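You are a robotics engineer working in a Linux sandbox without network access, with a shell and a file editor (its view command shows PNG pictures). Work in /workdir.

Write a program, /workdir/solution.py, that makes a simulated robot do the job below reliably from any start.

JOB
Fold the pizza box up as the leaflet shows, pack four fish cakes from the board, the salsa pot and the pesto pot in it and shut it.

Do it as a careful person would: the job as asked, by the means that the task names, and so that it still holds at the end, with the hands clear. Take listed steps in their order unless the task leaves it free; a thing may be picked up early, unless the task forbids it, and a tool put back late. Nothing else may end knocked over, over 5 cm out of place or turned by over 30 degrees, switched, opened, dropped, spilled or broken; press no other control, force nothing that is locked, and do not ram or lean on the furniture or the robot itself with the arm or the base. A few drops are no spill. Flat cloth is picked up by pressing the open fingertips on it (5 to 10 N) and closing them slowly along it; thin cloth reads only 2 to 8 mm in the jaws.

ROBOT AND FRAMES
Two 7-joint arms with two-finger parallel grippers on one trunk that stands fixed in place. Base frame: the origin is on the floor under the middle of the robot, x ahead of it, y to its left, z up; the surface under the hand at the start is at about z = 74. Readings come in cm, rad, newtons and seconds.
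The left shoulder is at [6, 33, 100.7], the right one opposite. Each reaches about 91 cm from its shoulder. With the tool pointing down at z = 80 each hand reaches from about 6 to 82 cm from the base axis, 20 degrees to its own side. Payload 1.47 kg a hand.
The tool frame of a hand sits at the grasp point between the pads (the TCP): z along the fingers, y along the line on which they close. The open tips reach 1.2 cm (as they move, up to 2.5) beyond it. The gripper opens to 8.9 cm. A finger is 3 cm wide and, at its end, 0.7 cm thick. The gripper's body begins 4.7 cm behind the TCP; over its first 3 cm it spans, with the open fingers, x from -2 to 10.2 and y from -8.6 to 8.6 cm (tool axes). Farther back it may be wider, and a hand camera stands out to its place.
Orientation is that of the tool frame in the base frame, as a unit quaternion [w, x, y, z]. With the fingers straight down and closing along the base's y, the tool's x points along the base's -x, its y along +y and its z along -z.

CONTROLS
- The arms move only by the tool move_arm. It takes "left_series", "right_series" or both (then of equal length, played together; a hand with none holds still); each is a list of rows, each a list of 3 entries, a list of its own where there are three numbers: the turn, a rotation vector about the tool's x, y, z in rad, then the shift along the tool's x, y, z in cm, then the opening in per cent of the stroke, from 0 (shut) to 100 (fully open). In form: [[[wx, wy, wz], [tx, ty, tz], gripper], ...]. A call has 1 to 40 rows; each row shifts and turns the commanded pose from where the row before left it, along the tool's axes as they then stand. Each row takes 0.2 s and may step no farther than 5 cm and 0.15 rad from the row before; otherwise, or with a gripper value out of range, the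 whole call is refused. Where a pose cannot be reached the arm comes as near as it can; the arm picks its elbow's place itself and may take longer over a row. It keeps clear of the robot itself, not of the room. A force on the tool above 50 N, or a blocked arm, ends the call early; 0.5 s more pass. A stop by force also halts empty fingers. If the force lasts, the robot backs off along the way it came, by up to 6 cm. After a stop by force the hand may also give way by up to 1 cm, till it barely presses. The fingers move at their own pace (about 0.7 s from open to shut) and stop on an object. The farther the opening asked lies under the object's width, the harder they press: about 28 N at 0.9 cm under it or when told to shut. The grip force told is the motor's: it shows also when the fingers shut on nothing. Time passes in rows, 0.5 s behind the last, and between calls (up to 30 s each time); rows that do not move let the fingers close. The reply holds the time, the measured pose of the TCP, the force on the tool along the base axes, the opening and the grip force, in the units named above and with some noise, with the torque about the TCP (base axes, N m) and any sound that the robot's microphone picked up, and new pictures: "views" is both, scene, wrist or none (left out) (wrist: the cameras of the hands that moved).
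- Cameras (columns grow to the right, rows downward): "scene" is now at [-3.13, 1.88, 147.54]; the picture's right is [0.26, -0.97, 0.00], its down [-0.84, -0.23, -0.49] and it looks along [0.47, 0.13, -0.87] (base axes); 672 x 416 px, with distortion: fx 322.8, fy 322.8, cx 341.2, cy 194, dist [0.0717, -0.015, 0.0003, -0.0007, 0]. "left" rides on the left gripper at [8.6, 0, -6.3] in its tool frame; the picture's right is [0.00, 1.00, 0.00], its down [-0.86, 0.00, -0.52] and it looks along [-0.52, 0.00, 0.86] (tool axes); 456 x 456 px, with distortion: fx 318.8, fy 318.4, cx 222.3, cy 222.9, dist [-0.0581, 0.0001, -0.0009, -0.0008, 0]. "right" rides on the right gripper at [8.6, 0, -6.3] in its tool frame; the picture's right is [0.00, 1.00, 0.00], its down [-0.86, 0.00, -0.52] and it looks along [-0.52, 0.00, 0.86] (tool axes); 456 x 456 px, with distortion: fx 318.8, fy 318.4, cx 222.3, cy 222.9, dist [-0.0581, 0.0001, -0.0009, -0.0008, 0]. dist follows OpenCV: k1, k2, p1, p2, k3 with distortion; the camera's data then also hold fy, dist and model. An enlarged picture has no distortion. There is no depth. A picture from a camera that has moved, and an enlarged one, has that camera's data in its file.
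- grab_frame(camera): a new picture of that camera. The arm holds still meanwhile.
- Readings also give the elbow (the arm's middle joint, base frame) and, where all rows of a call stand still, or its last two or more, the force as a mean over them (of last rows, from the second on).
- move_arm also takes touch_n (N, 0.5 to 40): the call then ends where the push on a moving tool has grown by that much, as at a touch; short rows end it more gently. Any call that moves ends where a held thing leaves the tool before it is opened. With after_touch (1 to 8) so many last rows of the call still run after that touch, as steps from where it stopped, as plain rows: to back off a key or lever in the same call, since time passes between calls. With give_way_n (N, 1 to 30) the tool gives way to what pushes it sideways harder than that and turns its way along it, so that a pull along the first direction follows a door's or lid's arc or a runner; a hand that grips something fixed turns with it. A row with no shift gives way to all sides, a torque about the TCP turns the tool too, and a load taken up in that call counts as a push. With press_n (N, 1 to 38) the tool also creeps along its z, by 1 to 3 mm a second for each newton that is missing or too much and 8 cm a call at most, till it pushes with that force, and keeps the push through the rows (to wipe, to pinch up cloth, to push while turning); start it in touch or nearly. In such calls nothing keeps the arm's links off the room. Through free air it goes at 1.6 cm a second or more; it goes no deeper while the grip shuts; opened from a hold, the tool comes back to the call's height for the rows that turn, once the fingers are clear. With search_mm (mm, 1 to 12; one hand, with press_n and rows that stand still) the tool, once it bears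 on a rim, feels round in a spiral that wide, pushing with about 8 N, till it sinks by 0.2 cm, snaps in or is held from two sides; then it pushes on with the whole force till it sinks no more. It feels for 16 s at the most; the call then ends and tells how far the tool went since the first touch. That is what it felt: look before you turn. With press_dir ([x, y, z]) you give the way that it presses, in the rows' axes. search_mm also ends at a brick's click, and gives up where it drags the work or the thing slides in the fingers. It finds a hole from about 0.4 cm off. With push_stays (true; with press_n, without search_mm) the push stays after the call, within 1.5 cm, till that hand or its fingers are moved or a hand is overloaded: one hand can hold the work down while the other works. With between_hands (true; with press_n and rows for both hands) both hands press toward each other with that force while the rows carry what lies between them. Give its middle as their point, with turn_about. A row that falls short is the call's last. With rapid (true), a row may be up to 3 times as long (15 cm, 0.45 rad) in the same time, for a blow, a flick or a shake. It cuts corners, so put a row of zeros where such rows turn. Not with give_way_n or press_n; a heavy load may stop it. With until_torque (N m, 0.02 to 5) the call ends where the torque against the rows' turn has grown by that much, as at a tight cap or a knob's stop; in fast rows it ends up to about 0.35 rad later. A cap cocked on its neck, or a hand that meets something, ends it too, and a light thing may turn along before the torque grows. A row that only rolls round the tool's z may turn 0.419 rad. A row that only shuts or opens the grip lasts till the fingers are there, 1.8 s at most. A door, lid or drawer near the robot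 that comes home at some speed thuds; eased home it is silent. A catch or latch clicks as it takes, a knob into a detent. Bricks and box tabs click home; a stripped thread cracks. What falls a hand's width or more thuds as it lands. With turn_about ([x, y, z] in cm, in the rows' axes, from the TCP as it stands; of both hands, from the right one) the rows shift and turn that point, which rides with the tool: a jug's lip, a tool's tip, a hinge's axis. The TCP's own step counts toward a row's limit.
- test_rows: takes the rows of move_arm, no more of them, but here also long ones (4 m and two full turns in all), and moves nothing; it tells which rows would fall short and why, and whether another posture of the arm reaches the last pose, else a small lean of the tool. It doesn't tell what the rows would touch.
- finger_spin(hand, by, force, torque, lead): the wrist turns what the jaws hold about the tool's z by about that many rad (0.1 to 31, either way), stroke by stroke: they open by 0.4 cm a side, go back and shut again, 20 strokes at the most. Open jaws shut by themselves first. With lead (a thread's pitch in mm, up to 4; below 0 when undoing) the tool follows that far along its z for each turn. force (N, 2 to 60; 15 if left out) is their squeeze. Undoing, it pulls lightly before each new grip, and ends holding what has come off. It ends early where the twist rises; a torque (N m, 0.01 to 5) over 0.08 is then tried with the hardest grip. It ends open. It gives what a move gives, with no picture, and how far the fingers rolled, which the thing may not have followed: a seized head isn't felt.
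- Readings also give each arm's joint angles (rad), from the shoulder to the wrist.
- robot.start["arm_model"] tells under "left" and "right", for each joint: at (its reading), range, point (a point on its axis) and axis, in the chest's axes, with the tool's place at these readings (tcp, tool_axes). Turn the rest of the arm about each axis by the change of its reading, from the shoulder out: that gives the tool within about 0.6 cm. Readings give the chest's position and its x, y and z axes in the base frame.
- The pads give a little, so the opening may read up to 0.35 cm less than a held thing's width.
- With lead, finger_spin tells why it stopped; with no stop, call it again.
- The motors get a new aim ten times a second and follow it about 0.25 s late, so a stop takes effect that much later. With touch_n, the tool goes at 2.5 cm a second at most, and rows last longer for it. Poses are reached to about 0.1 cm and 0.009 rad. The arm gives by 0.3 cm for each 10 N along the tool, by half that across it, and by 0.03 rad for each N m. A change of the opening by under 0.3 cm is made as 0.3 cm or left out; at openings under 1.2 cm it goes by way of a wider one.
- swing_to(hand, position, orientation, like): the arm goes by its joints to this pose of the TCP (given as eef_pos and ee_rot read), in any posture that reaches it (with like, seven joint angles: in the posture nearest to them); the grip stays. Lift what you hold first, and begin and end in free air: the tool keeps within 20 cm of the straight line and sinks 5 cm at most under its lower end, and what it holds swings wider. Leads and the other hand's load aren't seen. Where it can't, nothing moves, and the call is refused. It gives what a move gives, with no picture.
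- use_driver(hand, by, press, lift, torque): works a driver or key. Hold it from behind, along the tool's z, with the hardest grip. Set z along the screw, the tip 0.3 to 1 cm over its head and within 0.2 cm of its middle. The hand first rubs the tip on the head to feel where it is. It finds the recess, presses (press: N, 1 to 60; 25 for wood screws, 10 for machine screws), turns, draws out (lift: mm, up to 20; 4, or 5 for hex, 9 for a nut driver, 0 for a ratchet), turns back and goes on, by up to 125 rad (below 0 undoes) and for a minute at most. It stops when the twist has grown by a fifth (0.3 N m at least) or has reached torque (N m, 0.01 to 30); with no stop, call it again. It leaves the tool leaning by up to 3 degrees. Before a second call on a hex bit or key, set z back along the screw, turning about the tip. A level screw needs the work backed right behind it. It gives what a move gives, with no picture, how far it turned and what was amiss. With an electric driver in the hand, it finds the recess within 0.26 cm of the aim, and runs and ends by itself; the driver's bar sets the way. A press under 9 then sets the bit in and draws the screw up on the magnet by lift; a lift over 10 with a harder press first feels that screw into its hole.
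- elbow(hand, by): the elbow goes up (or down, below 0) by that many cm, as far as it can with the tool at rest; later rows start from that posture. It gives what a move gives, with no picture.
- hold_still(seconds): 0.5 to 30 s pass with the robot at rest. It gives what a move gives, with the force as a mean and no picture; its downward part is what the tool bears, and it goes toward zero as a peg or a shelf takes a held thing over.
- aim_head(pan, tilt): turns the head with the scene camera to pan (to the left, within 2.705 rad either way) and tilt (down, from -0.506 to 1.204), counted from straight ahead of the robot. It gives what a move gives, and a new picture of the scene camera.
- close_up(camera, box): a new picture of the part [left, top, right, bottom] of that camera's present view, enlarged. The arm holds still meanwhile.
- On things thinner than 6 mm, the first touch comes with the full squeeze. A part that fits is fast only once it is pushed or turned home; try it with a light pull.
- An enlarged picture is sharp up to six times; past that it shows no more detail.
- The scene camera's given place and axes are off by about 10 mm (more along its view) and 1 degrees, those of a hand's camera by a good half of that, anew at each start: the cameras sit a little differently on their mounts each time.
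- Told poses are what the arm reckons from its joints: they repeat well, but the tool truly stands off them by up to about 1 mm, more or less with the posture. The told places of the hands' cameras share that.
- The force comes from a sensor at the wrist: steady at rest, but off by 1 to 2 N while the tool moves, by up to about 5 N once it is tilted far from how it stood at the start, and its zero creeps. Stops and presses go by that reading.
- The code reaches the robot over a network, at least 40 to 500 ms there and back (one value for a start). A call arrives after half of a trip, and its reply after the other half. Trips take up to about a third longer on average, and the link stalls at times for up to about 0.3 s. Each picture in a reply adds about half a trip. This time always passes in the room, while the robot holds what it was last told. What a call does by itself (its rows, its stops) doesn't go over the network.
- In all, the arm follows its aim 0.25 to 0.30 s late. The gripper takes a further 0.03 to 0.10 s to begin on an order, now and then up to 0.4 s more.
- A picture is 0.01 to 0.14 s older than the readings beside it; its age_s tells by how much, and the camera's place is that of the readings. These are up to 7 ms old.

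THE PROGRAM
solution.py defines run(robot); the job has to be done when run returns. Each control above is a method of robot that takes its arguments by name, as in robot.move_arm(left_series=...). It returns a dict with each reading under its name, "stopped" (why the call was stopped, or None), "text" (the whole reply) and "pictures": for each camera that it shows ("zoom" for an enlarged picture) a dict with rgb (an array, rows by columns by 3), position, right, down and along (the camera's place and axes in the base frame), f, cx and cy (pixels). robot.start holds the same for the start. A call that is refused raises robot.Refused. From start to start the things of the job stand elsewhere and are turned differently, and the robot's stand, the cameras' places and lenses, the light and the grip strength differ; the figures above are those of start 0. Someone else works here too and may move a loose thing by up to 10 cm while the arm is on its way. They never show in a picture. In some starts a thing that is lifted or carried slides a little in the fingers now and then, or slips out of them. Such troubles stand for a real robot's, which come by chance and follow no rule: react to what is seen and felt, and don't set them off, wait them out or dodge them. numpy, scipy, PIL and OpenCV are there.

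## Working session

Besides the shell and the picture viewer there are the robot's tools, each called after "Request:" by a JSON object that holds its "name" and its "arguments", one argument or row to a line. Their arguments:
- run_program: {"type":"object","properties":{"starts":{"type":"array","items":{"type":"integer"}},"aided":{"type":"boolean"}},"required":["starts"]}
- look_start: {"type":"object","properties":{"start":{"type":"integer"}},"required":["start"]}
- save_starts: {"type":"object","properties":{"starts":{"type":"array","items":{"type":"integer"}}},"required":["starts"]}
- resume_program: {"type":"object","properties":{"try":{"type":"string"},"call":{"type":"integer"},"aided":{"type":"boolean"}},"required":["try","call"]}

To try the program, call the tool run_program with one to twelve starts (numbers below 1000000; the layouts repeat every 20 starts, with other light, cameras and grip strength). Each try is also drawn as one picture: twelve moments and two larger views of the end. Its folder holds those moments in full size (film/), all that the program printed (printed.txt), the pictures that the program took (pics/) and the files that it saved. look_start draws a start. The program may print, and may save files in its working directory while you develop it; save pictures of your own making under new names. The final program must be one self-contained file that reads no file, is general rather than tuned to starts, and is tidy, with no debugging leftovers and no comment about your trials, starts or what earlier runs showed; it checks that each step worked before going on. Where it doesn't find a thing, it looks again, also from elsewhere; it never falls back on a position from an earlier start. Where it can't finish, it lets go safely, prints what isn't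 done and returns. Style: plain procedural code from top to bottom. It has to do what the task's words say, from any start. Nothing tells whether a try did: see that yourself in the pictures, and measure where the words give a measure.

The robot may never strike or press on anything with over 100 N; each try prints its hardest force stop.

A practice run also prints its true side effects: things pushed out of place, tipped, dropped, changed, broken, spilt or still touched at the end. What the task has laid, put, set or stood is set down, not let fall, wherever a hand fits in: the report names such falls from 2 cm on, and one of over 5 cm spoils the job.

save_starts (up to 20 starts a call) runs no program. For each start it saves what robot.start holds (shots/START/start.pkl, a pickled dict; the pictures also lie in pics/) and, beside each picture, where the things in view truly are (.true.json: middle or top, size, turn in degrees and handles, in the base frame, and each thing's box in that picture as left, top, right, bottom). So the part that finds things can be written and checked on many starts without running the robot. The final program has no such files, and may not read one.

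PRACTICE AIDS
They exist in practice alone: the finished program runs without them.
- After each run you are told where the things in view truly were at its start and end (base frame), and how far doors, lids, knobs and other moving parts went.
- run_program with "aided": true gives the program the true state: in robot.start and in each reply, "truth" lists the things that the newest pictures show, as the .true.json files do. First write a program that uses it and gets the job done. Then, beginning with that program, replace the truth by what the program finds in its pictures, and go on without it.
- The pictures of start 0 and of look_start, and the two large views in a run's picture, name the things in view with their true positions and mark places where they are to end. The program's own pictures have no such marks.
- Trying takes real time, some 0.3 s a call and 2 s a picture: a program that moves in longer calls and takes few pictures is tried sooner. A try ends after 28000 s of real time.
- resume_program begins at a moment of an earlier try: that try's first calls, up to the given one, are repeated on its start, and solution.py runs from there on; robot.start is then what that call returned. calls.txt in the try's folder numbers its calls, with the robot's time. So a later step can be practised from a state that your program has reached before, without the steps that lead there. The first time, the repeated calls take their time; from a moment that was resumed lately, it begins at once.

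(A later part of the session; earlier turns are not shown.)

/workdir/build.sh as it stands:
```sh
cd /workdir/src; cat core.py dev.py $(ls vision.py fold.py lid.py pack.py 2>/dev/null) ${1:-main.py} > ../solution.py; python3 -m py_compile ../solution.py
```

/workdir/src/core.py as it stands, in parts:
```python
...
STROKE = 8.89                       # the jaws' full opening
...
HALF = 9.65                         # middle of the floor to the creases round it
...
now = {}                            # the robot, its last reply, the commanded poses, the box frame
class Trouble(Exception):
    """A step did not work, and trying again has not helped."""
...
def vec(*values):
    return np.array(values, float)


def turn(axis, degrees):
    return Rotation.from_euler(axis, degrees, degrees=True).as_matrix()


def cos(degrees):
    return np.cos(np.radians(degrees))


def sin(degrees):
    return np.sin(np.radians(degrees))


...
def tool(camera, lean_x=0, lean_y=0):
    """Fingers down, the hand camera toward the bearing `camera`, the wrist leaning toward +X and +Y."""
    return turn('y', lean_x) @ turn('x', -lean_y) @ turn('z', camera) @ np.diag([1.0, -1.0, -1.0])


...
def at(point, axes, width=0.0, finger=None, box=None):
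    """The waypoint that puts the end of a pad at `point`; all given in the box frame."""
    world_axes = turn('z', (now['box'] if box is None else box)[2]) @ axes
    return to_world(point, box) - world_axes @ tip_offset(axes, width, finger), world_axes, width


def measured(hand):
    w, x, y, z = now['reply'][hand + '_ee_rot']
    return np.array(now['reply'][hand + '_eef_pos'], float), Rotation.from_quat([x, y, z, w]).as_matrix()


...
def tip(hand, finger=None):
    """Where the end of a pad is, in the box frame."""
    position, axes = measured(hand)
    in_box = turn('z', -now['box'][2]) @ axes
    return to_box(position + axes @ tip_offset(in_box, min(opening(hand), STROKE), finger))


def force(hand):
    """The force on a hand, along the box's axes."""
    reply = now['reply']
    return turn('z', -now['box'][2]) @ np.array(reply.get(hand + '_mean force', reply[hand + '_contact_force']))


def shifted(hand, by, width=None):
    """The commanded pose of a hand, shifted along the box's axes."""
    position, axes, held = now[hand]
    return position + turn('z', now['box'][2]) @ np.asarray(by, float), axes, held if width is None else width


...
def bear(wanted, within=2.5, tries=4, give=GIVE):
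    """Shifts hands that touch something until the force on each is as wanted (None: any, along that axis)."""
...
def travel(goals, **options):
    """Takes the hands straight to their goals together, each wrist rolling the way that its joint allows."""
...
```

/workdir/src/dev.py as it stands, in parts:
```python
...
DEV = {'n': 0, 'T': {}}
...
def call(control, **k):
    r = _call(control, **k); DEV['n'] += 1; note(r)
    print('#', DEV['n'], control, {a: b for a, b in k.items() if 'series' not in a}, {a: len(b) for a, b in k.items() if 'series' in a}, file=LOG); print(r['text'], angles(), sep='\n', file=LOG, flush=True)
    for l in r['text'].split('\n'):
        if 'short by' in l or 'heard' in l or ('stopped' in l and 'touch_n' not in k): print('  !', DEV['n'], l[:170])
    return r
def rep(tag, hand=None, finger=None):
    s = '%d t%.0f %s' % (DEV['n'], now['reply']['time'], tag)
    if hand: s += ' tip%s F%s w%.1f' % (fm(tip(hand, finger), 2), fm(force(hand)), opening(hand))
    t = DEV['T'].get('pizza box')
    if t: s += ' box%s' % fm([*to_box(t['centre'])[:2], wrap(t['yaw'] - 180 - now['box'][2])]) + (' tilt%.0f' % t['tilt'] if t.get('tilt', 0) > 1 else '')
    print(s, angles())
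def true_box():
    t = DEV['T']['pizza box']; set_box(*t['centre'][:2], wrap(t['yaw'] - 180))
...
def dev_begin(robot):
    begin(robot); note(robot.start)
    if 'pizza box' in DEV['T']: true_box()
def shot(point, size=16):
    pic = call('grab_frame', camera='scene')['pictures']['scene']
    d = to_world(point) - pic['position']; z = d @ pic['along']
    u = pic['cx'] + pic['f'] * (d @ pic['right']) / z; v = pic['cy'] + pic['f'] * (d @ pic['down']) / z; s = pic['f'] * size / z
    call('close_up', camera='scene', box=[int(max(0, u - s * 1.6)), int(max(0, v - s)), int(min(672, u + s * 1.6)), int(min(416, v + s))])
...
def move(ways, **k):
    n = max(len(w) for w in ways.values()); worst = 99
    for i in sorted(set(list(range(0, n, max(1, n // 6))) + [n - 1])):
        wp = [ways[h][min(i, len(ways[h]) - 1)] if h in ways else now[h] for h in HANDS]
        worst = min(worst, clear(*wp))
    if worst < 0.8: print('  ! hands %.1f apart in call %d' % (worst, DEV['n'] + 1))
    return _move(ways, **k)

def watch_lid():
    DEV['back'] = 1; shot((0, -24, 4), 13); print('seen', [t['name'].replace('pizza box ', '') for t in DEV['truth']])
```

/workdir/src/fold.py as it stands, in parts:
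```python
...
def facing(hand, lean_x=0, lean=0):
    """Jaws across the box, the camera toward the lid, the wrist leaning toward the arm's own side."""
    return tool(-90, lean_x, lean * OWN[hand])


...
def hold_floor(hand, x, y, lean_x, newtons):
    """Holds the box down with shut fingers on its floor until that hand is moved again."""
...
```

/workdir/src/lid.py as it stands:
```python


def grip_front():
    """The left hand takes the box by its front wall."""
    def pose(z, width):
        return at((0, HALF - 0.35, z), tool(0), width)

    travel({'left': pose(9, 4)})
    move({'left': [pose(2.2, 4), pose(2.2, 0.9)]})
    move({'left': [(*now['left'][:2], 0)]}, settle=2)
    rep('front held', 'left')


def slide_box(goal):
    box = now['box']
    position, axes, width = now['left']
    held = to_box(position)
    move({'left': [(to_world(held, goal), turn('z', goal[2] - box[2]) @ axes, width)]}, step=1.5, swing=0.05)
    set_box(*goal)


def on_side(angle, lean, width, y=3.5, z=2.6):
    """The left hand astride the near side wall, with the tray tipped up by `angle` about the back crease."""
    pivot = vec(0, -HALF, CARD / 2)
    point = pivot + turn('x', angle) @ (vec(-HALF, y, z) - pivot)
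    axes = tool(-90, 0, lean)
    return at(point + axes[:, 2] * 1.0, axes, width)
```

View /workdir/pics/v.png

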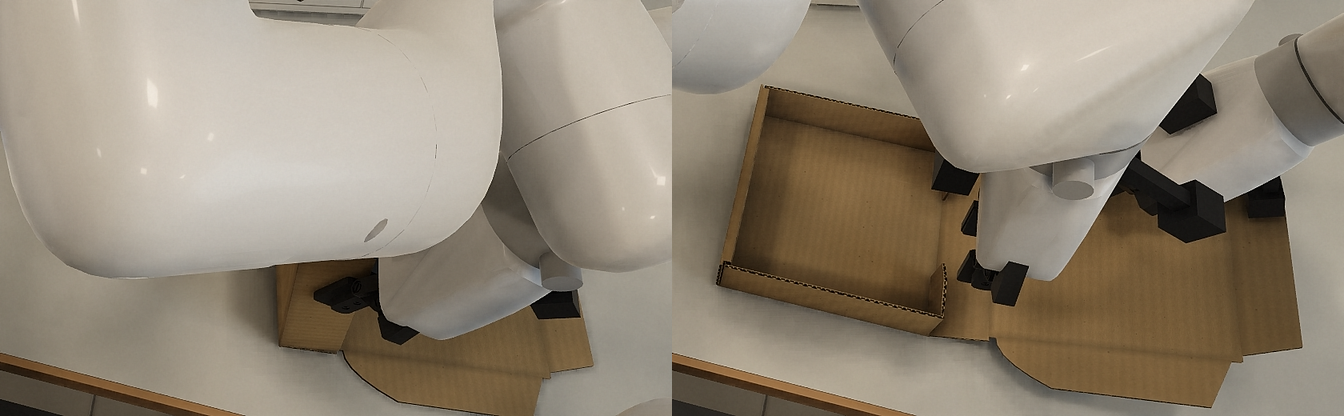

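```bash
cd /workdir && cat >> src/lid.py <<'EOF'


def fold_panel(hand, out, hinge, along, wide, over, newtons, lean=0):
    """Lifts a flat panel by its edge, folds it past upright to `over` degrees and lets the crease set."""
    def pose(reach, z, tilt, width=STROKE):
        axes = facing(hand, out[0] * tilt, lean) if out[0] else tool(0, 0, out[1] * tilt)
        return at(out * reach + along + vec(0, 0, z), axes, width, out)

    def arc(angle, radius, width, inward=0.0):
        return pose(hinge + radius * wide * cos(angle) + 0.15 * sin(angle) - inward, radius * wide * sin(angle) - 0.15 * min(cos(angle), 0), np.interp(angle, (6, 35), (3, 12)), width)

    def push_with(n, down):
        return [n * out[0] if out[0] else None, n * out[1] if out[1] else None, down]

    travel({hand: pose(hinge + wide + 1.2, 9, 3)})
    for attempt in range(5):
        edge = hinge + wide
        move({hand: [pose(edge + x, z, 3) for x, z in ((1, 4), (1, 0.6), (1, 0.2), (1, -0.1), (0.4, -0.1), (-0.1, -0.15), (-0.6, -0.2))]}, settle=2)
        rep('seat', hand, out)
        bear({hand: push_with(newtons, 2)}, within=2.5, give=(0.085, 0.085, 0.035))
        rep('edge', hand, out)
        hinge = tip(hand, out) @ out - wide
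        push = (turn('z', -now['box'][2]) @ (measured(hand)[0] - now[hand][0])) @ out
        way = [arc(a, 1, STROKE, push) for a in (3, 7, 12, 18, 25, 34)]
        way += [arc(a, r, w, push * k) for a, r, w, k in ((41, 0.95, 8, 0.9), (49, 0.89, 7, 0.7), (58, 0.82, 6, 0.5), (68, 0.76, 5, 0.4), (79, 0.72, 4, 0.3), (90, 0.72, 3, 0.2))]
        move({hand: way}, settle=2)
        rep('90', hand, out)
        if force(hand) @ out > 1:
            break
        move({hand: [pose(hinge + wide + 1, 4.5, 3)]})
    else:
        raise Trouble('a panel would not come up')
    move({hand: [arc(a, 0.76, 2.5, 0.1) for a in np.linspace(105, over, 6)]}, settle=2)
    call('hold_still', seconds=5)
    rep('over', hand, out)
    move({hand: [arc(a, 0.78, w) for a, w in ((145, 2.5), (130, 3), (110, 4), (90, 5), (60, 7))] + [pose(hinge + 3, 9, 3, 7)]})
    rep('free', hand, out)
EOF
cat > src/x4.py <<'EOF'
def run(robot):
    dev_begin(robot)
    now['left']=(*now['left'][:2],0); now['right']=(*now['right'][:2],5)
    move({'left':[shifted('left',(0,0,0),4)]*3}); move({'left':[shifted('left',(0,0,8),4)]})
    travel({'right':at((3.5,-26,9),facing('right',12,18))})
    hold_floor('right',3.5,-26,12,25)
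    watch_lid()
    fold_panel('left',vec(-1,0,0),9.22,vec(0,-23,0),3.98,162,12)
    move({'right':[shifted('right',(0,0,9))]}); watch_lid()
    travel({'right':at((14,-26,9),facing('right')),'left':at((-3.5,-23,9),facing('left',-12,18))})
    true_box()
    hold_floor('left',-3.5,-23,-12,25)
    fold_panel('right',vec(1,0,0),9.22,vec(0,-26,0),3.98,162,12)
    move({'right':[shifted('right',(0,-12,3))]}); watch_lid(); true_box()
    fold_panel('right',vec(0,-1,0),32.8,vec(0,0,0),4.0,172,12)
    move({'left':[shifted('left',(0,0,9)),shifted('left',(0,25,12))]}); watch_lid(); rep('end')
EOF
sh build.sh x4.py
```

```text
(no output)
```

Request:
{"name": "resume_program", "arguments": {
  "try": "runs/031_start0",
  "call": 117,
  "aided": true
}}

```text
start 0: the program ran to its end; ended at 376 s after 71 calls; force stops 0; side effects: none; picture: runs/034_start0/film.png
truly, at the start (base frame, cm): pizza box middle [36.3, -8.8, 74.1], turned -178.0 degrees; fish cake middle [44.7, 29.6, 76.2], turned 169.0 degrees; pizza box inside top [36.3, -9.0, 74.3], turned -178.0 degrees; fish cake middle [34.0, 35.1, 76.2], turned 19.0 degrees; fish cake middle [36.8, 26.9, 76.2], turned 119.0 degrees; fish cake middle [41.9, 37.8, 76.2], turned 69.0 degrees; salsa pot middle [39.7, 18.4, 76.5], turned -161.0 degrees; pesto pot middle [47.6, 21.1, 76.5], turned -141.0 degrees; pizza box left front ear middle [47.8, 3.9, 74.1], turned to -0.0 degrees (shut 90.0, open 0.0); pizza box left side middle [48.3, -8.4, 74.1], turned to 0.0 degrees (shut 90.0, open 0.0); pizza box front wall middle [35.8, 3.2, 74.1], turned to -0.0 degrees (shut 90.0, open 0.0); pizza box wall top middle [35.7, 6.0, 74.1], turned to -0.0 degrees (shut 90.0, open 0.0); pizza box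 inner wall middle [35.6, 8.7, 74.1], turned to 0.0 degrees (shut 90.0, open 0.0); pizza box left back ear middle [48.8, -20.4, 74.1], turned to 0.0 degrees (shut 90.0, open 0.0); pizza box back wall middle [36.8, -20.9, 74.1], turned to -0.0 degrees (shut 90.0, open 0.0); board middle [40.8, 28.1, 74.6], turned -161.0 degrees
truly, at the end (base frame, cm): pizza box middle [38.5, -5.5, 74.1], turned 176.0 degrees; fish cake middle [44.7, 29.6, 76.2], turned 169.0 degrees; pizza box inside top [38.5, -5.7, 74.3], turned 176.0 degrees; fish cake middle [34.0, 35.1, 76.2], turned 19.0 degrees; fish cake middle [36.8, 26.9, 76.2], turned 119.0 degrees; salsa pot middle [39.7, 18.4, 76.5], turned -161.0 degrees; pizza box lid flap middle [36.3, -37.8, 76.1], turned to 101.5 degrees (shut 90.0, open 0.0); pizza box wall top middle [39.1, 3.8, 79.0], turned to 82.3 degrees (shut 90.0, open 0.0); pizza box right side middle [28.9, -4.9, 76.6], turned to 90.3 degrees (shut 90.0, open 0.0); pizza box inner wall middle [39.1, 3.4, 76.7], turned to 96.7 degrees (shut 90.0, open 0.0); pizza box front wall middle [39.1, 4.1, 76.6], turned to 89.5 degrees (shut 90.0, open 0.0); pizza box lid middle [36.9, -29.1, 74.1], turned to -0.0 degrees (shut 90.0, open 0.0); pizza box right lid wing middle [27.7, -28.8, 76.0], turned to 90.0 degrees (shut 90.0, open 0.0); pizza box left lid wing middle [45.9, -30.0, 76.0], turned to 94.3 degrees (shut 90.0, open 0.0); pizza box right back ear middle [30.9, -14.3, 76.5], turned to 91.3 degrees (shut 90.0, open 0.0); pizza box left front ear middle [45.9, 3.3, 76.6], turned to 89.6 degrees (shut 90.0, open 0.0)
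truly, parts that move: pizza box left front ear turns from 90 (shut) to 0 (open) degrees: -0 at the start, -0 to 89.6 on the way, 89.6 at the end; pizza box left side turns from 90 (shut) to 0 (open) degrees: 0 at the start, 0 to 88.9 on the way, 88.8 at the end; pizza box front wall turns from 90 (shut) to 0 (open) degrees: -0 at the start, -0 to 89.6 on the way, 89.5 at the end; pizza box wall top turns from 90 (shut) to 0 (open) degrees: -0 at the start, -0 to 82.5 on the way, 82.3 at the end; pizza box inner wall turns from 90 (shut) to 0 (open) degrees: 0 at the start, 0 to 98 on the way, 96.7 at the end; pizza box left back ear turns from 90 (shut) to 0 (open) degrees: 0 at the start, 0 to 87.9 on the way, 87.9 at the end; pizza box back wall turns from 90 (shut) to 0 (open) degrees: -0 at the start, -0.1 to -0 on the way, -0 at the end; pizza box right front ear turns from 90 (shut) to 0 (open) degrees: 89.6 at the start, 89.6 to 89.6 on the way, 89.6 at the end
-0.2] w3.0 box[-0.1 -0.0 0.0] lbe=88 rbe=91 rlw=90
44 t315 seat tip[12.86 -26.05 0.03] F[8.2 -0.8 0.6] w8.9 box[-0.1 -0.0 0.0] lbe=88 rbe=91 rlw=90
45 t316 edge tip[12.79 -26.10 0.11] F[12.0 -1.7 0.2] w8.9 box[-0.1 -0.0 -1.0] lbe=88 llw=3 rbe=91 rlw=90
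46 t320 90 tip[8.77 -26.07 2.87] F[-0.2 -0.9 -0.2] w3.0 box[-0.1 -0.0 -1.0] lbe=88 llw=7 rbe=91 rlw=90
48 t324 seat tip[12.68 -26.00 0.08] F[7.4 -0.2 0.3] w8.9 box[-0.1 -0.0 -1.0] lbe=88 llw=8 rbe=91 rlw=90
49 t325 edge tip[12.66 -26.01 0.19] F[12.0 -0.8 0.5] w8.9 box[-0.1 -0.0 -1.0] lbe=88 llw=10 rbe=91 rlw=90
50 t329 90 tip[9.11 -26.01 3.06] F[5.4 -1.0 2.2] w3.1 box[-0.1 -0.1 -1.0] lbe=88 llw=85 rbe=91 rlw=90
52 t337 over tip[5.90 -25.96 1.20] F[0.5 0.0 4.4] w2.5 box[-0.1 -0.1 -1.0] lbe=88 llw=161 rbe=91 rlw=90
53 t339 free tip[11.67 -25.97 8.92] F[-0.7 -0.5 -0.3] w7.0 box[-0.1 -0.1 -1.0] lbe=88 llw=94 rbe=91 rlw=90
seen ['pizza box', 'inside', 'lid', 'right lid wing', 'back wall', 'left lid wing', 'right back ear', 'lid flap', 'right side', 'left side', 'inner wall', 'right front ear', 'wall top', 'front wall', 'left front ear', 'box leaflet']
  ! hands 0.1 apart in call 58
58 t347 seat tip[0.05 -36.62 0.05] F[-1.1 -13.0 4.8] w8.9 box[0.1 0.1 0.0] llw=94 rbe=91 rlw=90
  ! hands 0.1 apart in call 59
59 t348 edge tip[0.05 -36.61 0.05] F[0.6 -12.0 2.1] w8.9 box[0.1 0.1 0.0] llw=94 rbe=91 rlw=90
  ! hands 0.1 apart in call 60
60 t352 90 tip[0.01 -32.67 2.87] F[-0.4 -0.7 0.2] w3.0 box[0.1 0.1 0.0] lf=7 llw=94 rbe=91 rlw=90
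  ! hands 0.1 apart in call 62
62 t356 seat tip[0.11 -36.50 0.04] F[-0.4 -14.6 4.0] w8.9 box[0.1 0.2 0.0] lf=7 llw=94 rbe=91 rlw=90
  ! hands 0.1 apart in call 63
  ! hands 0.1 apart in call 64
64 t358 edge tip[0.10 -36.48 0.04] F[0.9 -14.1 1.5] w8.9 box[0.1 0.2 0.0] lf=7 llw=94 rbe=91 rlw=90
  ! hands 0.1 apart in call 65
65 t362 90 tip[0.05 -32.66 2.86] F[0.6 -5.1 0.8] w3.1 box[0.1 0.2 0.0] lf=91 llw=94 rbe=91 rlw=90
  ! hands -0.2 apart in call 66
67 t370 over tip[0.07 -29.53 0.73] F[-1.0 -6.3 4.5] w2.5 box[0.1 0.2 0.0] lf=172 llw=94 rbe=91 rlw=90
  ! hands 0.8 apart in call 68
68 t372 free tip[-0.07 -35.44 8.92] F[-0.5 -0.2 -0.1] w7.0 box[0.1 0.2 0.0] lf=102 llw=94 rbe=91 rlw=90
  ! hands 0.3 apart in call 69
seen ['pizza box', 'fish cake', 'inside', 'fish cake', 'fish cake', 'salsa pot', 'lid flap', 'wall top', 'right side', 'right front ear', 'inner wall', 'front wall', 'lid', 'right lid wing', 'left lid wing', 'right back ear']
71 t375 end box[0.1 0.6 0.0] lf=102 llw=94 rbe=91 rlw=90
```

```bash
cd /workdir
cat > src/x4.py <<'EOF'
def run(robot):
    dev_begin(robot)
    now['left']=(*now['left'][:2],0)
    axes=facing('left',-8,30)
    def wing(angle,width,back=0):
        pivot=vec(0,-HALF,.15); R=turn('x',-angle); a=R@tool(90,0,-58)
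        return at(pivot+R@(vec(9.1,-17.3,2.1)-pivot)-a[:,2]*back,a,width)
    travel({'left':at((-4,0,9),axes),'right':wing(0,3,9)})
    move({'left':[at((-4,0,1.6),axes)]}); move({'left':[at((-4,0,0.7),axes)]},step=0.5,settle=2)
    bear({'left':(0,0,20)}); rep('held','left')
    DEV['back']=1
    move({'right':[wing(0,3),wing(0,.6)]}); move({'right':[(*now['right'][:2],0)]},settle=2); rep('grip','right')
    for a in (15,30,45,60,75,85,92):
        move({'right':[wing(a,0)]},step=1,settle=2); rep('up%d'%a,'right')
    call('hold_still',seconds=5)
    for a in (75,60,50):
        move({'right':[wing(a,0)]},step=1,settle=2); rep('up%d'%a,'right')
    move({'right':[shifted('right',(0,0,0),3)]*3}); move({'right':[shifted('right',(6,0,8),3)]},settle=3); rep('free')
    move({'right':[shifted('right',(3,-5,15),3)]},settle=3)
    shot((0,-15,8),18); rep('free')
EOF
sh build.sh x4.py
```

```text
(no output)
```

Request:
{"name": "resume_program", "arguments": {
  "try": "runs/034_start0",
  "call": 188,
  "aided": true
}}

```text
start 0: the program ran to its end; ended at 419 s after 24 calls; force stops 0; side effects: cake box is still touched; picture: runs/035_start0/film.png
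truly, at the start (base frame, cm): pizza box middle [36.3, -8.8, 74.1], turned -178.0 degrees; fish cake middle [44.7, 29.6, 76.2], turned 169.0 degrees; pizza box inside top [36.3, -9.0, 74.3], turned -178.0 degrees; fish cake middle [34.0, 35.1, 76.2], turned 19.0 degrees; fish cake middle [36.8, 26.9, 76.2], turned 119.0 degrees; fish cake middle [41.9, 37.8, 76.2], turned 69.0 degrees; salsa pot middle [39.7, 18.4, 76.5], turned -161.0 degrees; pesto pot middle [47.6, 21.1, 76.5], turned -141.0 degrees; pizza box left front ear middle [47.8, 3.9, 74.1], turned to -0.0 degrees (shut 90.0, open 0.0); pizza box left side middle [48.3, -8.4, 74.1], turned to 0.0 degrees (shut 90.0, open 0.0); pizza box front wall middle [35.8, 3.2, 74.1], turned to -0.0 degrees (shut 90.0, open 0.0); pizza box wall top middle [35.7, 6.0, 74.1], turned to -0.0 degrees (shut 90.0, open 0.0); pizza box inner wall middle [35.6, 8.7, 74.1], turned to 0.0 degrees (shut 90.0, open 0.0); pizza box left back ear middle [48.8, -20.4, 74.1], turned to 0.0 degrees (shut 90.0, open 0.0); pizza box back wall middle [36.8, -20.9, 74.1], turned to -0.0 degrees (shut 90.0, open 0.0); board middle [40.8, 28.1, 74.6], turned -161.0 degrees
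truly, at the end (base frame, cm): pizza box middle [38.5, -5.0, 74.1], turned 178.0 degrees; fish cake middle [44.7, 29.6, 76.2], turned 169.0 degrees; pizza box inside top [38.5, -5.2, 74.3], turned 178.0 degrees; fish cake middle [34.0, 35.1, 76.2], turned 19.0 degrees; fish cake middle [36.8, 26.9, 76.2], turned 119.0 degrees; fish cake middle [41.9, 37.8, 76.2], turned 69.0 degrees; pizza box right side middle [28.9, -4.6, 76.6], turned to 90.3 degrees (shut 90.0, open 0.0); pizza box inner wall middle [38.9, 4.0, 76.7], turned to 96.7 degrees (shut 90.0, open 0.0); pizza box wall top middle [38.9, 4.4, 79.0], turned to 82.3 degrees (shut 90.0, open 0.0); pizza box front wall middle [38.9, 4.7, 76.6], turned to 89.5 degrees (shut 90.0, open 0.0); pizza box right back ear middle [31.3, -14.0, 76.5], turned to 91.2 degrees (shut 90.0, open 0.0); pizza box left front ear middle [45.7, 4.1, 76.6], turned to 89.6 degrees (shut 90.0, open 0.0); pizza box back wall middle [38.1, -16.7, 75.3], turned to 29.7 degrees (shut 90.0, open 0.0); pizza box left side middle [48.2, -5.4, 76.6], turned to 88.8 degrees (shut 90.0, open 0.0); pizza box left back ear middle [45.2, -14.7, 76.6], turned to 88.0 degrees (shut 90.0, open 0.0); pizza box right lid wing middle [28.5, -25.9, 82.7], turned to 90.0 degrees (shut 90.0, open 0.0)
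truly, parts that move: pizza box left front ear turns from 90 (shut) to 0 (open) degrees: -0 at the start, -0 to 89.6 on the way, 89.6 at the end; pizza box left side turns from 90 (shut) to 0 (open) degrees: 0 at the start, 0 to 88.9 on the way, 88.8 at the end; pizza box front wall turns from 90 (shut) to 0 (open) degrees: -0 at the start, -0 to 89.6 on the way, 89.5 at the end; pizza box wall top turns from 90 (shut) to 0 (open) degrees: -0 at the start, -0 to 82.5 on the way, 82.3 at the end; pizza box inner wall turns from 90 (shut) to 0 (open) degrees: 0 at the start, 0 to 98 on the way, 96.7 at the end; pizza box left back ear turns from 90 (shut) to 0 (open) degrees: 0 at the start, 0 to 88.6 on the way, 88 at the end; pizza box back wall turns from 90 (shut) to 0 (open) degrees: -0 at the start, -0.1 to 29.7 on the way, 29.7 at the end; pizza box right front ear turns from 90 (shut) to 0 (open) degrees: 89.6 at the start, 89.6 to 89.6 on the way, 89.6 at the end
6 t386 held tip[-3.94 -0.02 1.00] F[-0.7 1.2 18.6] w0.0 box[0.0 -0.1 0.0] fw=90 iw=97 lf=102 llw=94 rbe=91 rfe=90 rs=90 wt=82
8 t390 grip tip[9.52 -18.17 2.46] F[-0.1 -13.1 12.2] w0.3 box[0.1 0.2 1.0] llw=91 rbe=91
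9 t392 up15 tip[9.56 -17.24 4.06] F[4.8 -12.0 -0.1] w0.4 box[-0.0 0.4 1.0] l=4 lbe=88 llw=91
10 t393 up30 tip[9.56 -15.97 5.80] F[4.6 -13.4 2.3] w0.4 box[-0.0 0.5 1.0] l=8 lbe=88 llw=90
11 t395 up45 tip[9.56 -14.32 7.28] F[3.6 -13.6 6.4] w0.4 box[-0.0 0.5 1.0] l=10 lbe=88 llw=89
12 t397 up60 tip[9.54 -12.38 8.27] F[2.3 -13.7 12.0] w0.3 box[-0.0 0.5 1.0] l=12 lbe=88 llw=89
13 t398 up75 tip[9.52 -10.10 8.89] F[1.2 -11.2 18.4] w0.3 box[-0.0 0.5 1.0] l=13 lbe=88 llw=88
14 t400 up85 tip[9.51 -8.53 8.97] F[0.5 -8.4 21.8] w0.3 box[-0.0 0.5 1.0] l=13 lbe=88 llw=88
15 t401 up92 tip[9.48 -7.47 8.88] F[1.2 -5.8 24.1] w0.3 box[-0.0 0.5 2.0] l=13 lbe=89 llw=88
17 t409 up75 tip[9.58 -9.93 9.00] F[2.5 -9.5 19.9] w0.3 box[-0.0 0.5 2.0] l=10 lbe=88 llw=88
18 t411 up60 tip[9.63 -12.11 8.52] F[2.4 -11.7 15.2] w0.3 box[-0.0 0.5 2.0] l=9 lbe=88 llw=89
19 t412 up50 tip[9.65 -13.40 7.93] F[4.6 -10.7 10.9] w0.3 box[-0.0 0.5 2.0] l=6 lbe=88 llw=90
21 t416 free box[-0.0 0.5 2.0] llw=90 rbe=91
24 t419 free box[-0.0 0.5 2.0] bw=30 lbe=88 rbe=91
```

```bash
cd /workdir
cat > src/x4.py <<'EOF'
def run(robot):
    dev_begin(robot)
    now['left']=(*now['left'][:2],0); DEV['back']=1
    move({'left':[shifted('left',(0,0,-0.6))]},settle=2); bear({'left':(0,0,20)})
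    def push(y,z,lean,w=0): return at((0,y,z),tool(0,0,-lean),w,(0,-1,0))
    travel({'right':push(-42,16,50)})
    move({'right':[push(-40,2.2,50),push(-28,2.2,50)]},step=3)
    for p in ((-24,5,50),(-20,6,50),(-17,4,50),(-15,2.2,50),(-13.3,1.9,50),(-12.6,2.6,50),(-11.7,3.2,50),(-10.8,3.5,50),(-10.2,3.6,50),(-9.8,3.6,50)):
        if not move({'right':[push(*p)]},step=1,settle=2): return
        rep('push','right')
    call('hold_still',seconds=5)
    move({'right':[push(-14,2.5,50),push(-24,2.5,50)]},step=1.5,settle=3); rep('rest','right')
    move({'left':[shifted('left',(0,0,1)),shifted('left',(0,5,8)),shifted('left',(0,18,9))]})
    axes=facing('left',0,35)
    move({'left':[at((0,14,3.6),axes)]}); 
    shot((0,-10,8),18); rep('rest')
EOF
sh build.sh x4.py
```

```text
(no output)
```

Request:
{"name": "resume_program", "arguments": {
  "try": "runs/035_start0",
  "call": 212,
  "aided": true
}}

```text
start 0: the program ran to its end; ended at 459 s after 21 calls; force stops 0; side effects: none; picture: runs/036_start0/film.png
truly, at the start (base frame, cm): pizza box middle [36.3, -8.8, 74.1], turned -178.0 degrees; fish cake middle [44.7, 29.6, 76.2], turned 169.0 degrees; pizza box inside top [36.3, -9.0, 74.3], turned -178.0 degrees; fish cake middle [34.0, 35.1, 76.2], turned 19.0 degrees; fish cake middle [36.8, 26.9, 76.2], turned 119.0 degrees; fish cake middle [41.9, 37.8, 76.2], turned 69.0 degrees; salsa pot middle [39.7, 18.4, 76.5], turned -161.0 degrees; pesto pot middle [47.6, 21.1, 76.5], turned -141.0 degrees; pizza box left front ear middle [47.8, 3.9, 74.1], turned to -0.0 degrees (shut 90.0, open 0.0); pizza box left side middle [48.3, -8.4, 74.1], turned to 0.0 degrees (shut 90.0, open 0.0); pizza box front wall middle [35.8,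 3.2, 74.1], turned to -0.0 degrees (shut 90.0, open 0.0); pizza box wall top middle [35.7, 6.0, 74.1], turned to -0.0 degrees (shut 90.0, open 0.0); pizza box inner wall middle [35.6, 8.7, 74.1], turned to 0.0 degrees (shut 90.0, open 0.0); pizza box left back ear middle [48.8, -20.4, 74.1], turned to 0.0 degrees (shut 90.0, open 0.0); pizza box back wall middle [36.8, -20.9, 74.1], turned to -0.0 degrees (shut 90.0, open 0.0); board middle [40.8, 28.1, 74.6], turned -161.0 degrees
truly, at the end (base frame, cm): pizza box middle [38.3, -4.7, 74.1], turned 178.0 degrees; fish cake middle [44.7, 29.6, 76.2], turned 169.0 degrees; pizza box inside top [38.3, -4.9, 74.3], turned 178.0 degrees; fish cake middle [34.0, 35.1, 76.2], turned 19.0 degrees; fish cake middle [36.8, 26.9, 76.2], turned 119.0 degrees; fish cake middle [41.9, 37.8, 76.2], turned 69.0 degrees; salsa pot middle [39.7, 18.4, 76.5], turned -161.0 degrees; pizza box wall top middle [38.6, 4.6, 79.0], turned to 82.3 degrees (shut 90.0, open 0.0); pizza box front wall middle [38.6, 4.9, 76.6], turned to 89.5 degrees (shut 90.0, open 0.0); pizza box inner wall middle [38.6, 4.2, 76.7], turned to 96.7 degrees (shut 90.0, open 0.0); pizza box lid middle [37.6, -25.3, 82.9], turned to -0.4 degrees (shut 90.0, open 0.0); pizza box right front ear middle [31.9, 4.8, 76.5], turned to 89.6 degrees (shut 90.0, open 0.0); pizza box lid flap middle [37.4, -30.9, 89.9], turned to 101.5 degrees (shut 90.0, open 0.0); pizza box left lid wing middle [46.8, -24.7, 84.6], turned to 89.5 degrees (shut 90.0, open 0.0); pizza box right lid wing middle [28.4, -24.0, 84.6], turned to 90.0 degrees (shut 90.0, open 0.0); pizza box back wall middle [37.9, -16.3, 75.7], turned to 39.1 degrees (shut 90.0, open 0.0)
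truly, parts that move: pizza box left front ear turns from 90 (shut) to 0 (open) degrees: -0 at the start, -0 to -0 on the way, -0 at the end; pizza box left side turns from 90 (shut) to 0 (open) degrees: 0 at the start, 0 to 88.8 on the way, 88.8 at the end; pizza box front wall turns from 90 (shut) to 0 (open) degrees: -0 at the start, -0 to 89.5 on the way, 89.5 at the end; pizza box wall top turns from 90 (shut) to 0 (open) degrees: -0 at the start, -0 to 82.3 on the way, 82.3 at the end; pizza box inner wall turns from 90 (shut) to 0 (open) degrees: 0 at the start, 0 to 96.7 on the way, 96.7 at the end; pizza box left back ear turns from 90 (shut) to 0 (open) degrees: 0 at the start, 0 to 90.5 on the way, 88 at the end; pizza box back wall turns from 90 (shut) to 0 (open) degrees: -0 at the start, -0 to 90.5 on the way, 39.1 at the end; pizza box lid flap turns from 90 (shut) to 0 (open) degrees: 101.5 at the start, 101.5 to 101.5 on the way, 101.5 at the end
6 t432 push tip[0.09 -23.88 4.94] F[-0.6 -0.8 0.2] w0.0 box[0.0 0.0 0.0] lf=102 llw=90 rbe=91 rlw=90
7 t434 push tip[0.02 -19.89 5.94] F[-0.5 -0.7 0.1] w0.0 box[0.0 0.0 0.0] lf=102 llw=90 rbe=91 rlw=90
8 t436 push tip[0.02 -16.83 3.93] F[-0.3 -1.1 -0.1] w0.0 box[0.0 0.0 0.0] bw=53 l=2 lbe=88 llw=90 rbe=91
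9 t437 push tip[0.05 -14.86 2.18] F[-0.4 -1.2 -0.0] w0.0 box[0.0 0.0 0.0] bw=56 l=2 lbe=88 llw=90 rbe=91
10 t439 push tip[0.09 -13.14 1.87] F[-0.9 -1.6 -0.1] w0.0 box[0.0 0.0 0.0] bw=62 l=2 lbe=88 llw=90 rbe=91
11 t440 push tip[0.09 -12.45 2.59] F[-0.6 -1.3 -0.3] w0.0 box[0.0 0.0 0.0] bw=67 l=3 lbe=88 llw=90 rbe=91
12 t442 push tip[0.06 -11.57 3.19] F[-0.6 -1.6 -0.2] w0.0 box[0.0 0.0 0.0] bw=71 l=4 lbe=88 llw=90 rbe=91
13 t443 push tip[0.09 -10.64 3.40] F[0.2 -2.8 -1.9] w0.0 box[0.0 0.0 0.0] bw=82 lbe=89 llw=90 rbe=91
14 t444 push tip[0.12 -10.11 3.46] F[-0.8 -3.9 -1.5] w0.0 box[0.0 0.0 0.0] bw=90 lbe=90 llw=90 rbe=91
15 t446 push tip[0.11 -9.99 3.48] F[-0.2 -8.1 -2.7] w0.0 box[0.0 0.0 0.0] bw=90 lbe=90 llw=90 rbe=91
17 t454 rest tip[0.00 -23.81 2.42] F[-1.0 -0.8 0.3] w0.0 box[0.0 0.0 0.0] lf=102 llw=90 rbe=91 rlw=90
21 t458 rest box[-0.2 0.3 0.0] bw=39 lf=102 llw=90 rlw=90
```

```bash
cd /workdir; ls; cat build.sh; cat src/core.py
```

```text
__pycache__
base.py
build.sh
e1.py
kin.py
lib.py
pics
runs
shots
solution.py
src
start0
cd /workdir/src; cat core.py dev.py $(ls vision.py fold.py lid.py pack.py 2>/dev/null) ${1:-main.py} > ../solution.py; python3 -m py_compile ../solution.py
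import cv2
import numpy as np
from scipy.optimize import least_squares
from scipy.spatial.transform import Rotation

HANDS = ('left', 'right')
STROKE = 8.89                       # the jaws' full opening
SHOULDER = {'left': (6.0, 33.0), 'right': (6.0, -33.0)}
GIVE = np.array([0.05, 0.05, 0.035])   # cm by which an arm yields to each newton
OWN = {'left': 1, 'right': -1}      # the side (in y) on which each arm stands

# The box frame has its origin on the table under the middle of the box's floor,
# Y toward the front wall (the robot's left) and X toward the far side wall.
HALF = 9.65                         # middle of the floor to the creases round it
WALL = 4.85                         # height of a wall
CARD = 0.3

now = {}                            # the robot, its last reply, the commanded poses, the box frame


class Trouble(Exception):
    """A step did not work, and trying again has not helped."""


# ---------------------------------------------------------------- frames and poses

def vec(*values):
    return np.array(values, float)


def turn(axis, degrees):
    return Rotation.from_euler(axis, degrees, degrees=True).as_matrix()


def cos(degrees):
    return np.cos(np.radians(degrees))


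def sin(degrees):
    return np.sin(np.radians(degrees))


def wrap(degrees, period=360):
    return (degrees + period / 2) % period - period / 2


def set_box(x, y, yaw):
    now['box'] = vec(x, y, yaw)


def to_world(points, box=None):
    x, y, yaw = now['box'] if box is None else box
    return np.asarray(points, float) @ turn('z', yaw).T + vec(x, y, now['table'])


def to_box(points, box=None):
    x, y, yaw = now['box'] if box is None else box
    return (np.asarray(points, float) - vec(x, y, now['table'])) @ turn('z', yaw)


def tool(camera, lean_x=0, lean_y=0):
    """Fingers down, the hand camera toward the bearing `camera`, the wrist leaning toward +X and +Y."""
    return turn('y', lean_x) @ turn('x', -lean_y) @ turn('z', camera) @ np.diag([1.0, -1.0, -1.0])


def tip_depth(width):
    """How far the fingertips stand beyond the TCP at this opening."""
    return 1.2 + 5.5 * (np.sqrt(1 - (width / 11 - 0.16) ** 2) - 0.7615)


def tip_offset(axes, width, finger):
    """Tool coordinates of the lowest point of the pad that lies toward `finger` (None: between the pads)."""
    side = 0 if finger is None else np.sign(axes[:, 1] @ np.asarray(finger, float))
    return vec(0, side * width / 2, tip_depth(width))


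def at(point, axes, width=0.0, finger=None, box=None):
    """The waypoint that puts the end of a pad at `point`; all given in the box frame."""
    world_axes = turn('z', (now['box'] if box is None else box)[2]) @ axes
    return to_world(point, box) - world_axes @ tip_offset(axes, width, finger), world_axes, width


def measured(hand):
    w, x, y, z = now['reply'][hand + '_ee_rot']
    return np.array(now['reply'][hand + '_eef_pos'], float), Rotation.from_quat([x, y, z, w]).as_matrix()


def opening(hand):
    return now['reply'][hand + '_grip_width']


def tip(hand, finger=None):
    """Where the end of a pad is, in the box frame."""
    position, axes = measured(hand)
    in_box = turn('z', -now['box'][2]) @ axes
    return to_box(position + axes @ tip_offset(in_box, min(opening(hand), STROKE), finger))


def force(hand):
    """The force on a hand, along the box's axes."""
    reply = now['reply']
    return turn('z', -now['box'][2]) @ np.array(reply.get(hand + '_mean force', reply[hand + '_contact_force']))


def shifted(hand, by, width=None):
    """The commanded pose of a hand, shifted along the box's axes."""
    position, axes, held = now[hand]
    return position + turn('z', now['box'][2]) @ np.asarray(by, float), axes, held if width is None else width


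# ---------------------------------------------------------------- moving the arms

def call(control, **arguments):
    reply = getattr(now['robot'], control)(**arguments)
    if 'left_eef_pos' in reply:
        now['reply'] = reply
    return reply


def take_measured(hand):
    now[hand] = (*measured(hand), now[hand][2])


def rows_through(start, waypoints, step, swing):
    rows = []
    position, axes, width = start
    for new_position, new_axes, new_width in waypoints:
        rotation = Rotation.from_matrix(axes.T @ new_axes).as_rotvec()
        shift = new_position - position
        count = int(np.ceil(max(1, np.linalg.norm(shift) / step, np.linalg.norm(rotation) / swing) - 1e-6))
        for i in range(count):
            row_axes = axes @ Rotation.from_rotvec(rotation * i / count).as_matrix()
            grip = (width + (new_width - width) * (i + 1) / count) / STROKE * 100
            rows.append([(rotation / count).tolist(), (row_axes.T @ shift / count).tolist(),
                         float(np.clip(grip, 0, 100))])
        position, axes, width = new_position, new_axes, new_width
    return rows


def move(ways, step=4.0, swing=0.14, settle=0, **options):
    """Takes each hand in `ways` through its waypoints. True if the whole way was gone."""
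    rows = {hand: rows_through(now[hand], way, step, swing) for hand, way in ways.items()}
    count = max(len(series) for series in rows.values()) + settle
    for hand, series in rows.items():
        series += [[[0, 0, 0], [0, 0, 0], series[-1][2]]] * (count - len(series))
        now[hand] = ways[hand][-1]
    whole = True
    for first in range(0, count, 40):
        reply = call('move_arm', **{hand + '_series': series[first:first + 40] for hand, series in rows.items()},
                     **options)
        if reply['stopped'] or 'short by' in reply['text']:
            whole = False
            break
    if not whole:
        for hand in ways:
            take_measured(hand)
    return whole


def bear(wanted, within=2.5, tries=4, give=GIVE):
    """Shifts hands that touch something until the force on each is as wanted (None: any, along that axis)."""
    for _ in range(tries):
        excess = {hand: np.nan_to_num(force(hand) - np.array(newtons, float)) for hand, newtons in wanted.items()}
        if all(np.linalg.norm(newtons) < within for newtons in excess.values()):
            return True
        move({hand: [shifted(hand, newtons * give)] for hand, newtons in excess.items()}, step=0.5, settle=2)
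    return False


def travel(goals, **options):
    """Takes the hands straight to their goals together, each wrist rolling the way that its joint allows."""
    def bearing(vector):
        return np.degrees(np.arctan2(vector[1], vector[0]))

    def lean_and_roll(axes):
        axis = np.cross((0, 0, -1), axes[:, 2])
        lean = axis / max(np.linalg.norm(axis), 1e-9) * np.arccos(np.clip(-axes[2, 2], -1, 1))
        return lean, bearing(Rotation.from_rotvec(-lean).apply(axes[:, 0]))

    plans, count = {}, 1
    for hand, (position, axes, width) in goals.items():
        (lean, roll), (new_lean, new_roll) = lean_and_roll(now[hand][1]), lean_and_roll(axes)
        swept = wrap(bearing(position[:2] - SHOULDER[hand]) - bearing(now[hand][0][:2] - SHOULDER[hand]))
        joint = OWN[hand] * np.degrees(now['reply'][hand + '_joint angles'][6])
        by = wrap(joint + new_roll - roll - swept) - joint + swept
        plans[hand] = lean, new_lean, roll, by
        turned = np.radians(abs(by)) + np.linalg.norm(new_lean - lean)
        count = max(count, int(turned / 0.145) + 1, int(np.linalg.norm(position - now[hand][0]) / 4.5) + 1)
    ways = {hand: [(now[hand][0] + (goals[hand][0] - now[hand][0]) * t,
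                    Rotation.from_rotvec(lean + (new_lean - lean) * t).as_matrix() @ tool(roll + by * t),
                    goals[hand][2]) for t in np.arange(1, count + 1) / count]
            for hand, (lean, new_lean, roll, by) in plans.items()}
    return move(ways, step=4.9, swing=0.149, **options)


def begin(robot):
    now.update(robot=robot, reply=robot.start, table=74.0, box=vec(0, 0, 0))
    for hand in HANDS:
        now[hand] = (*measured(hand), min(opening(hand), STROKE))
```

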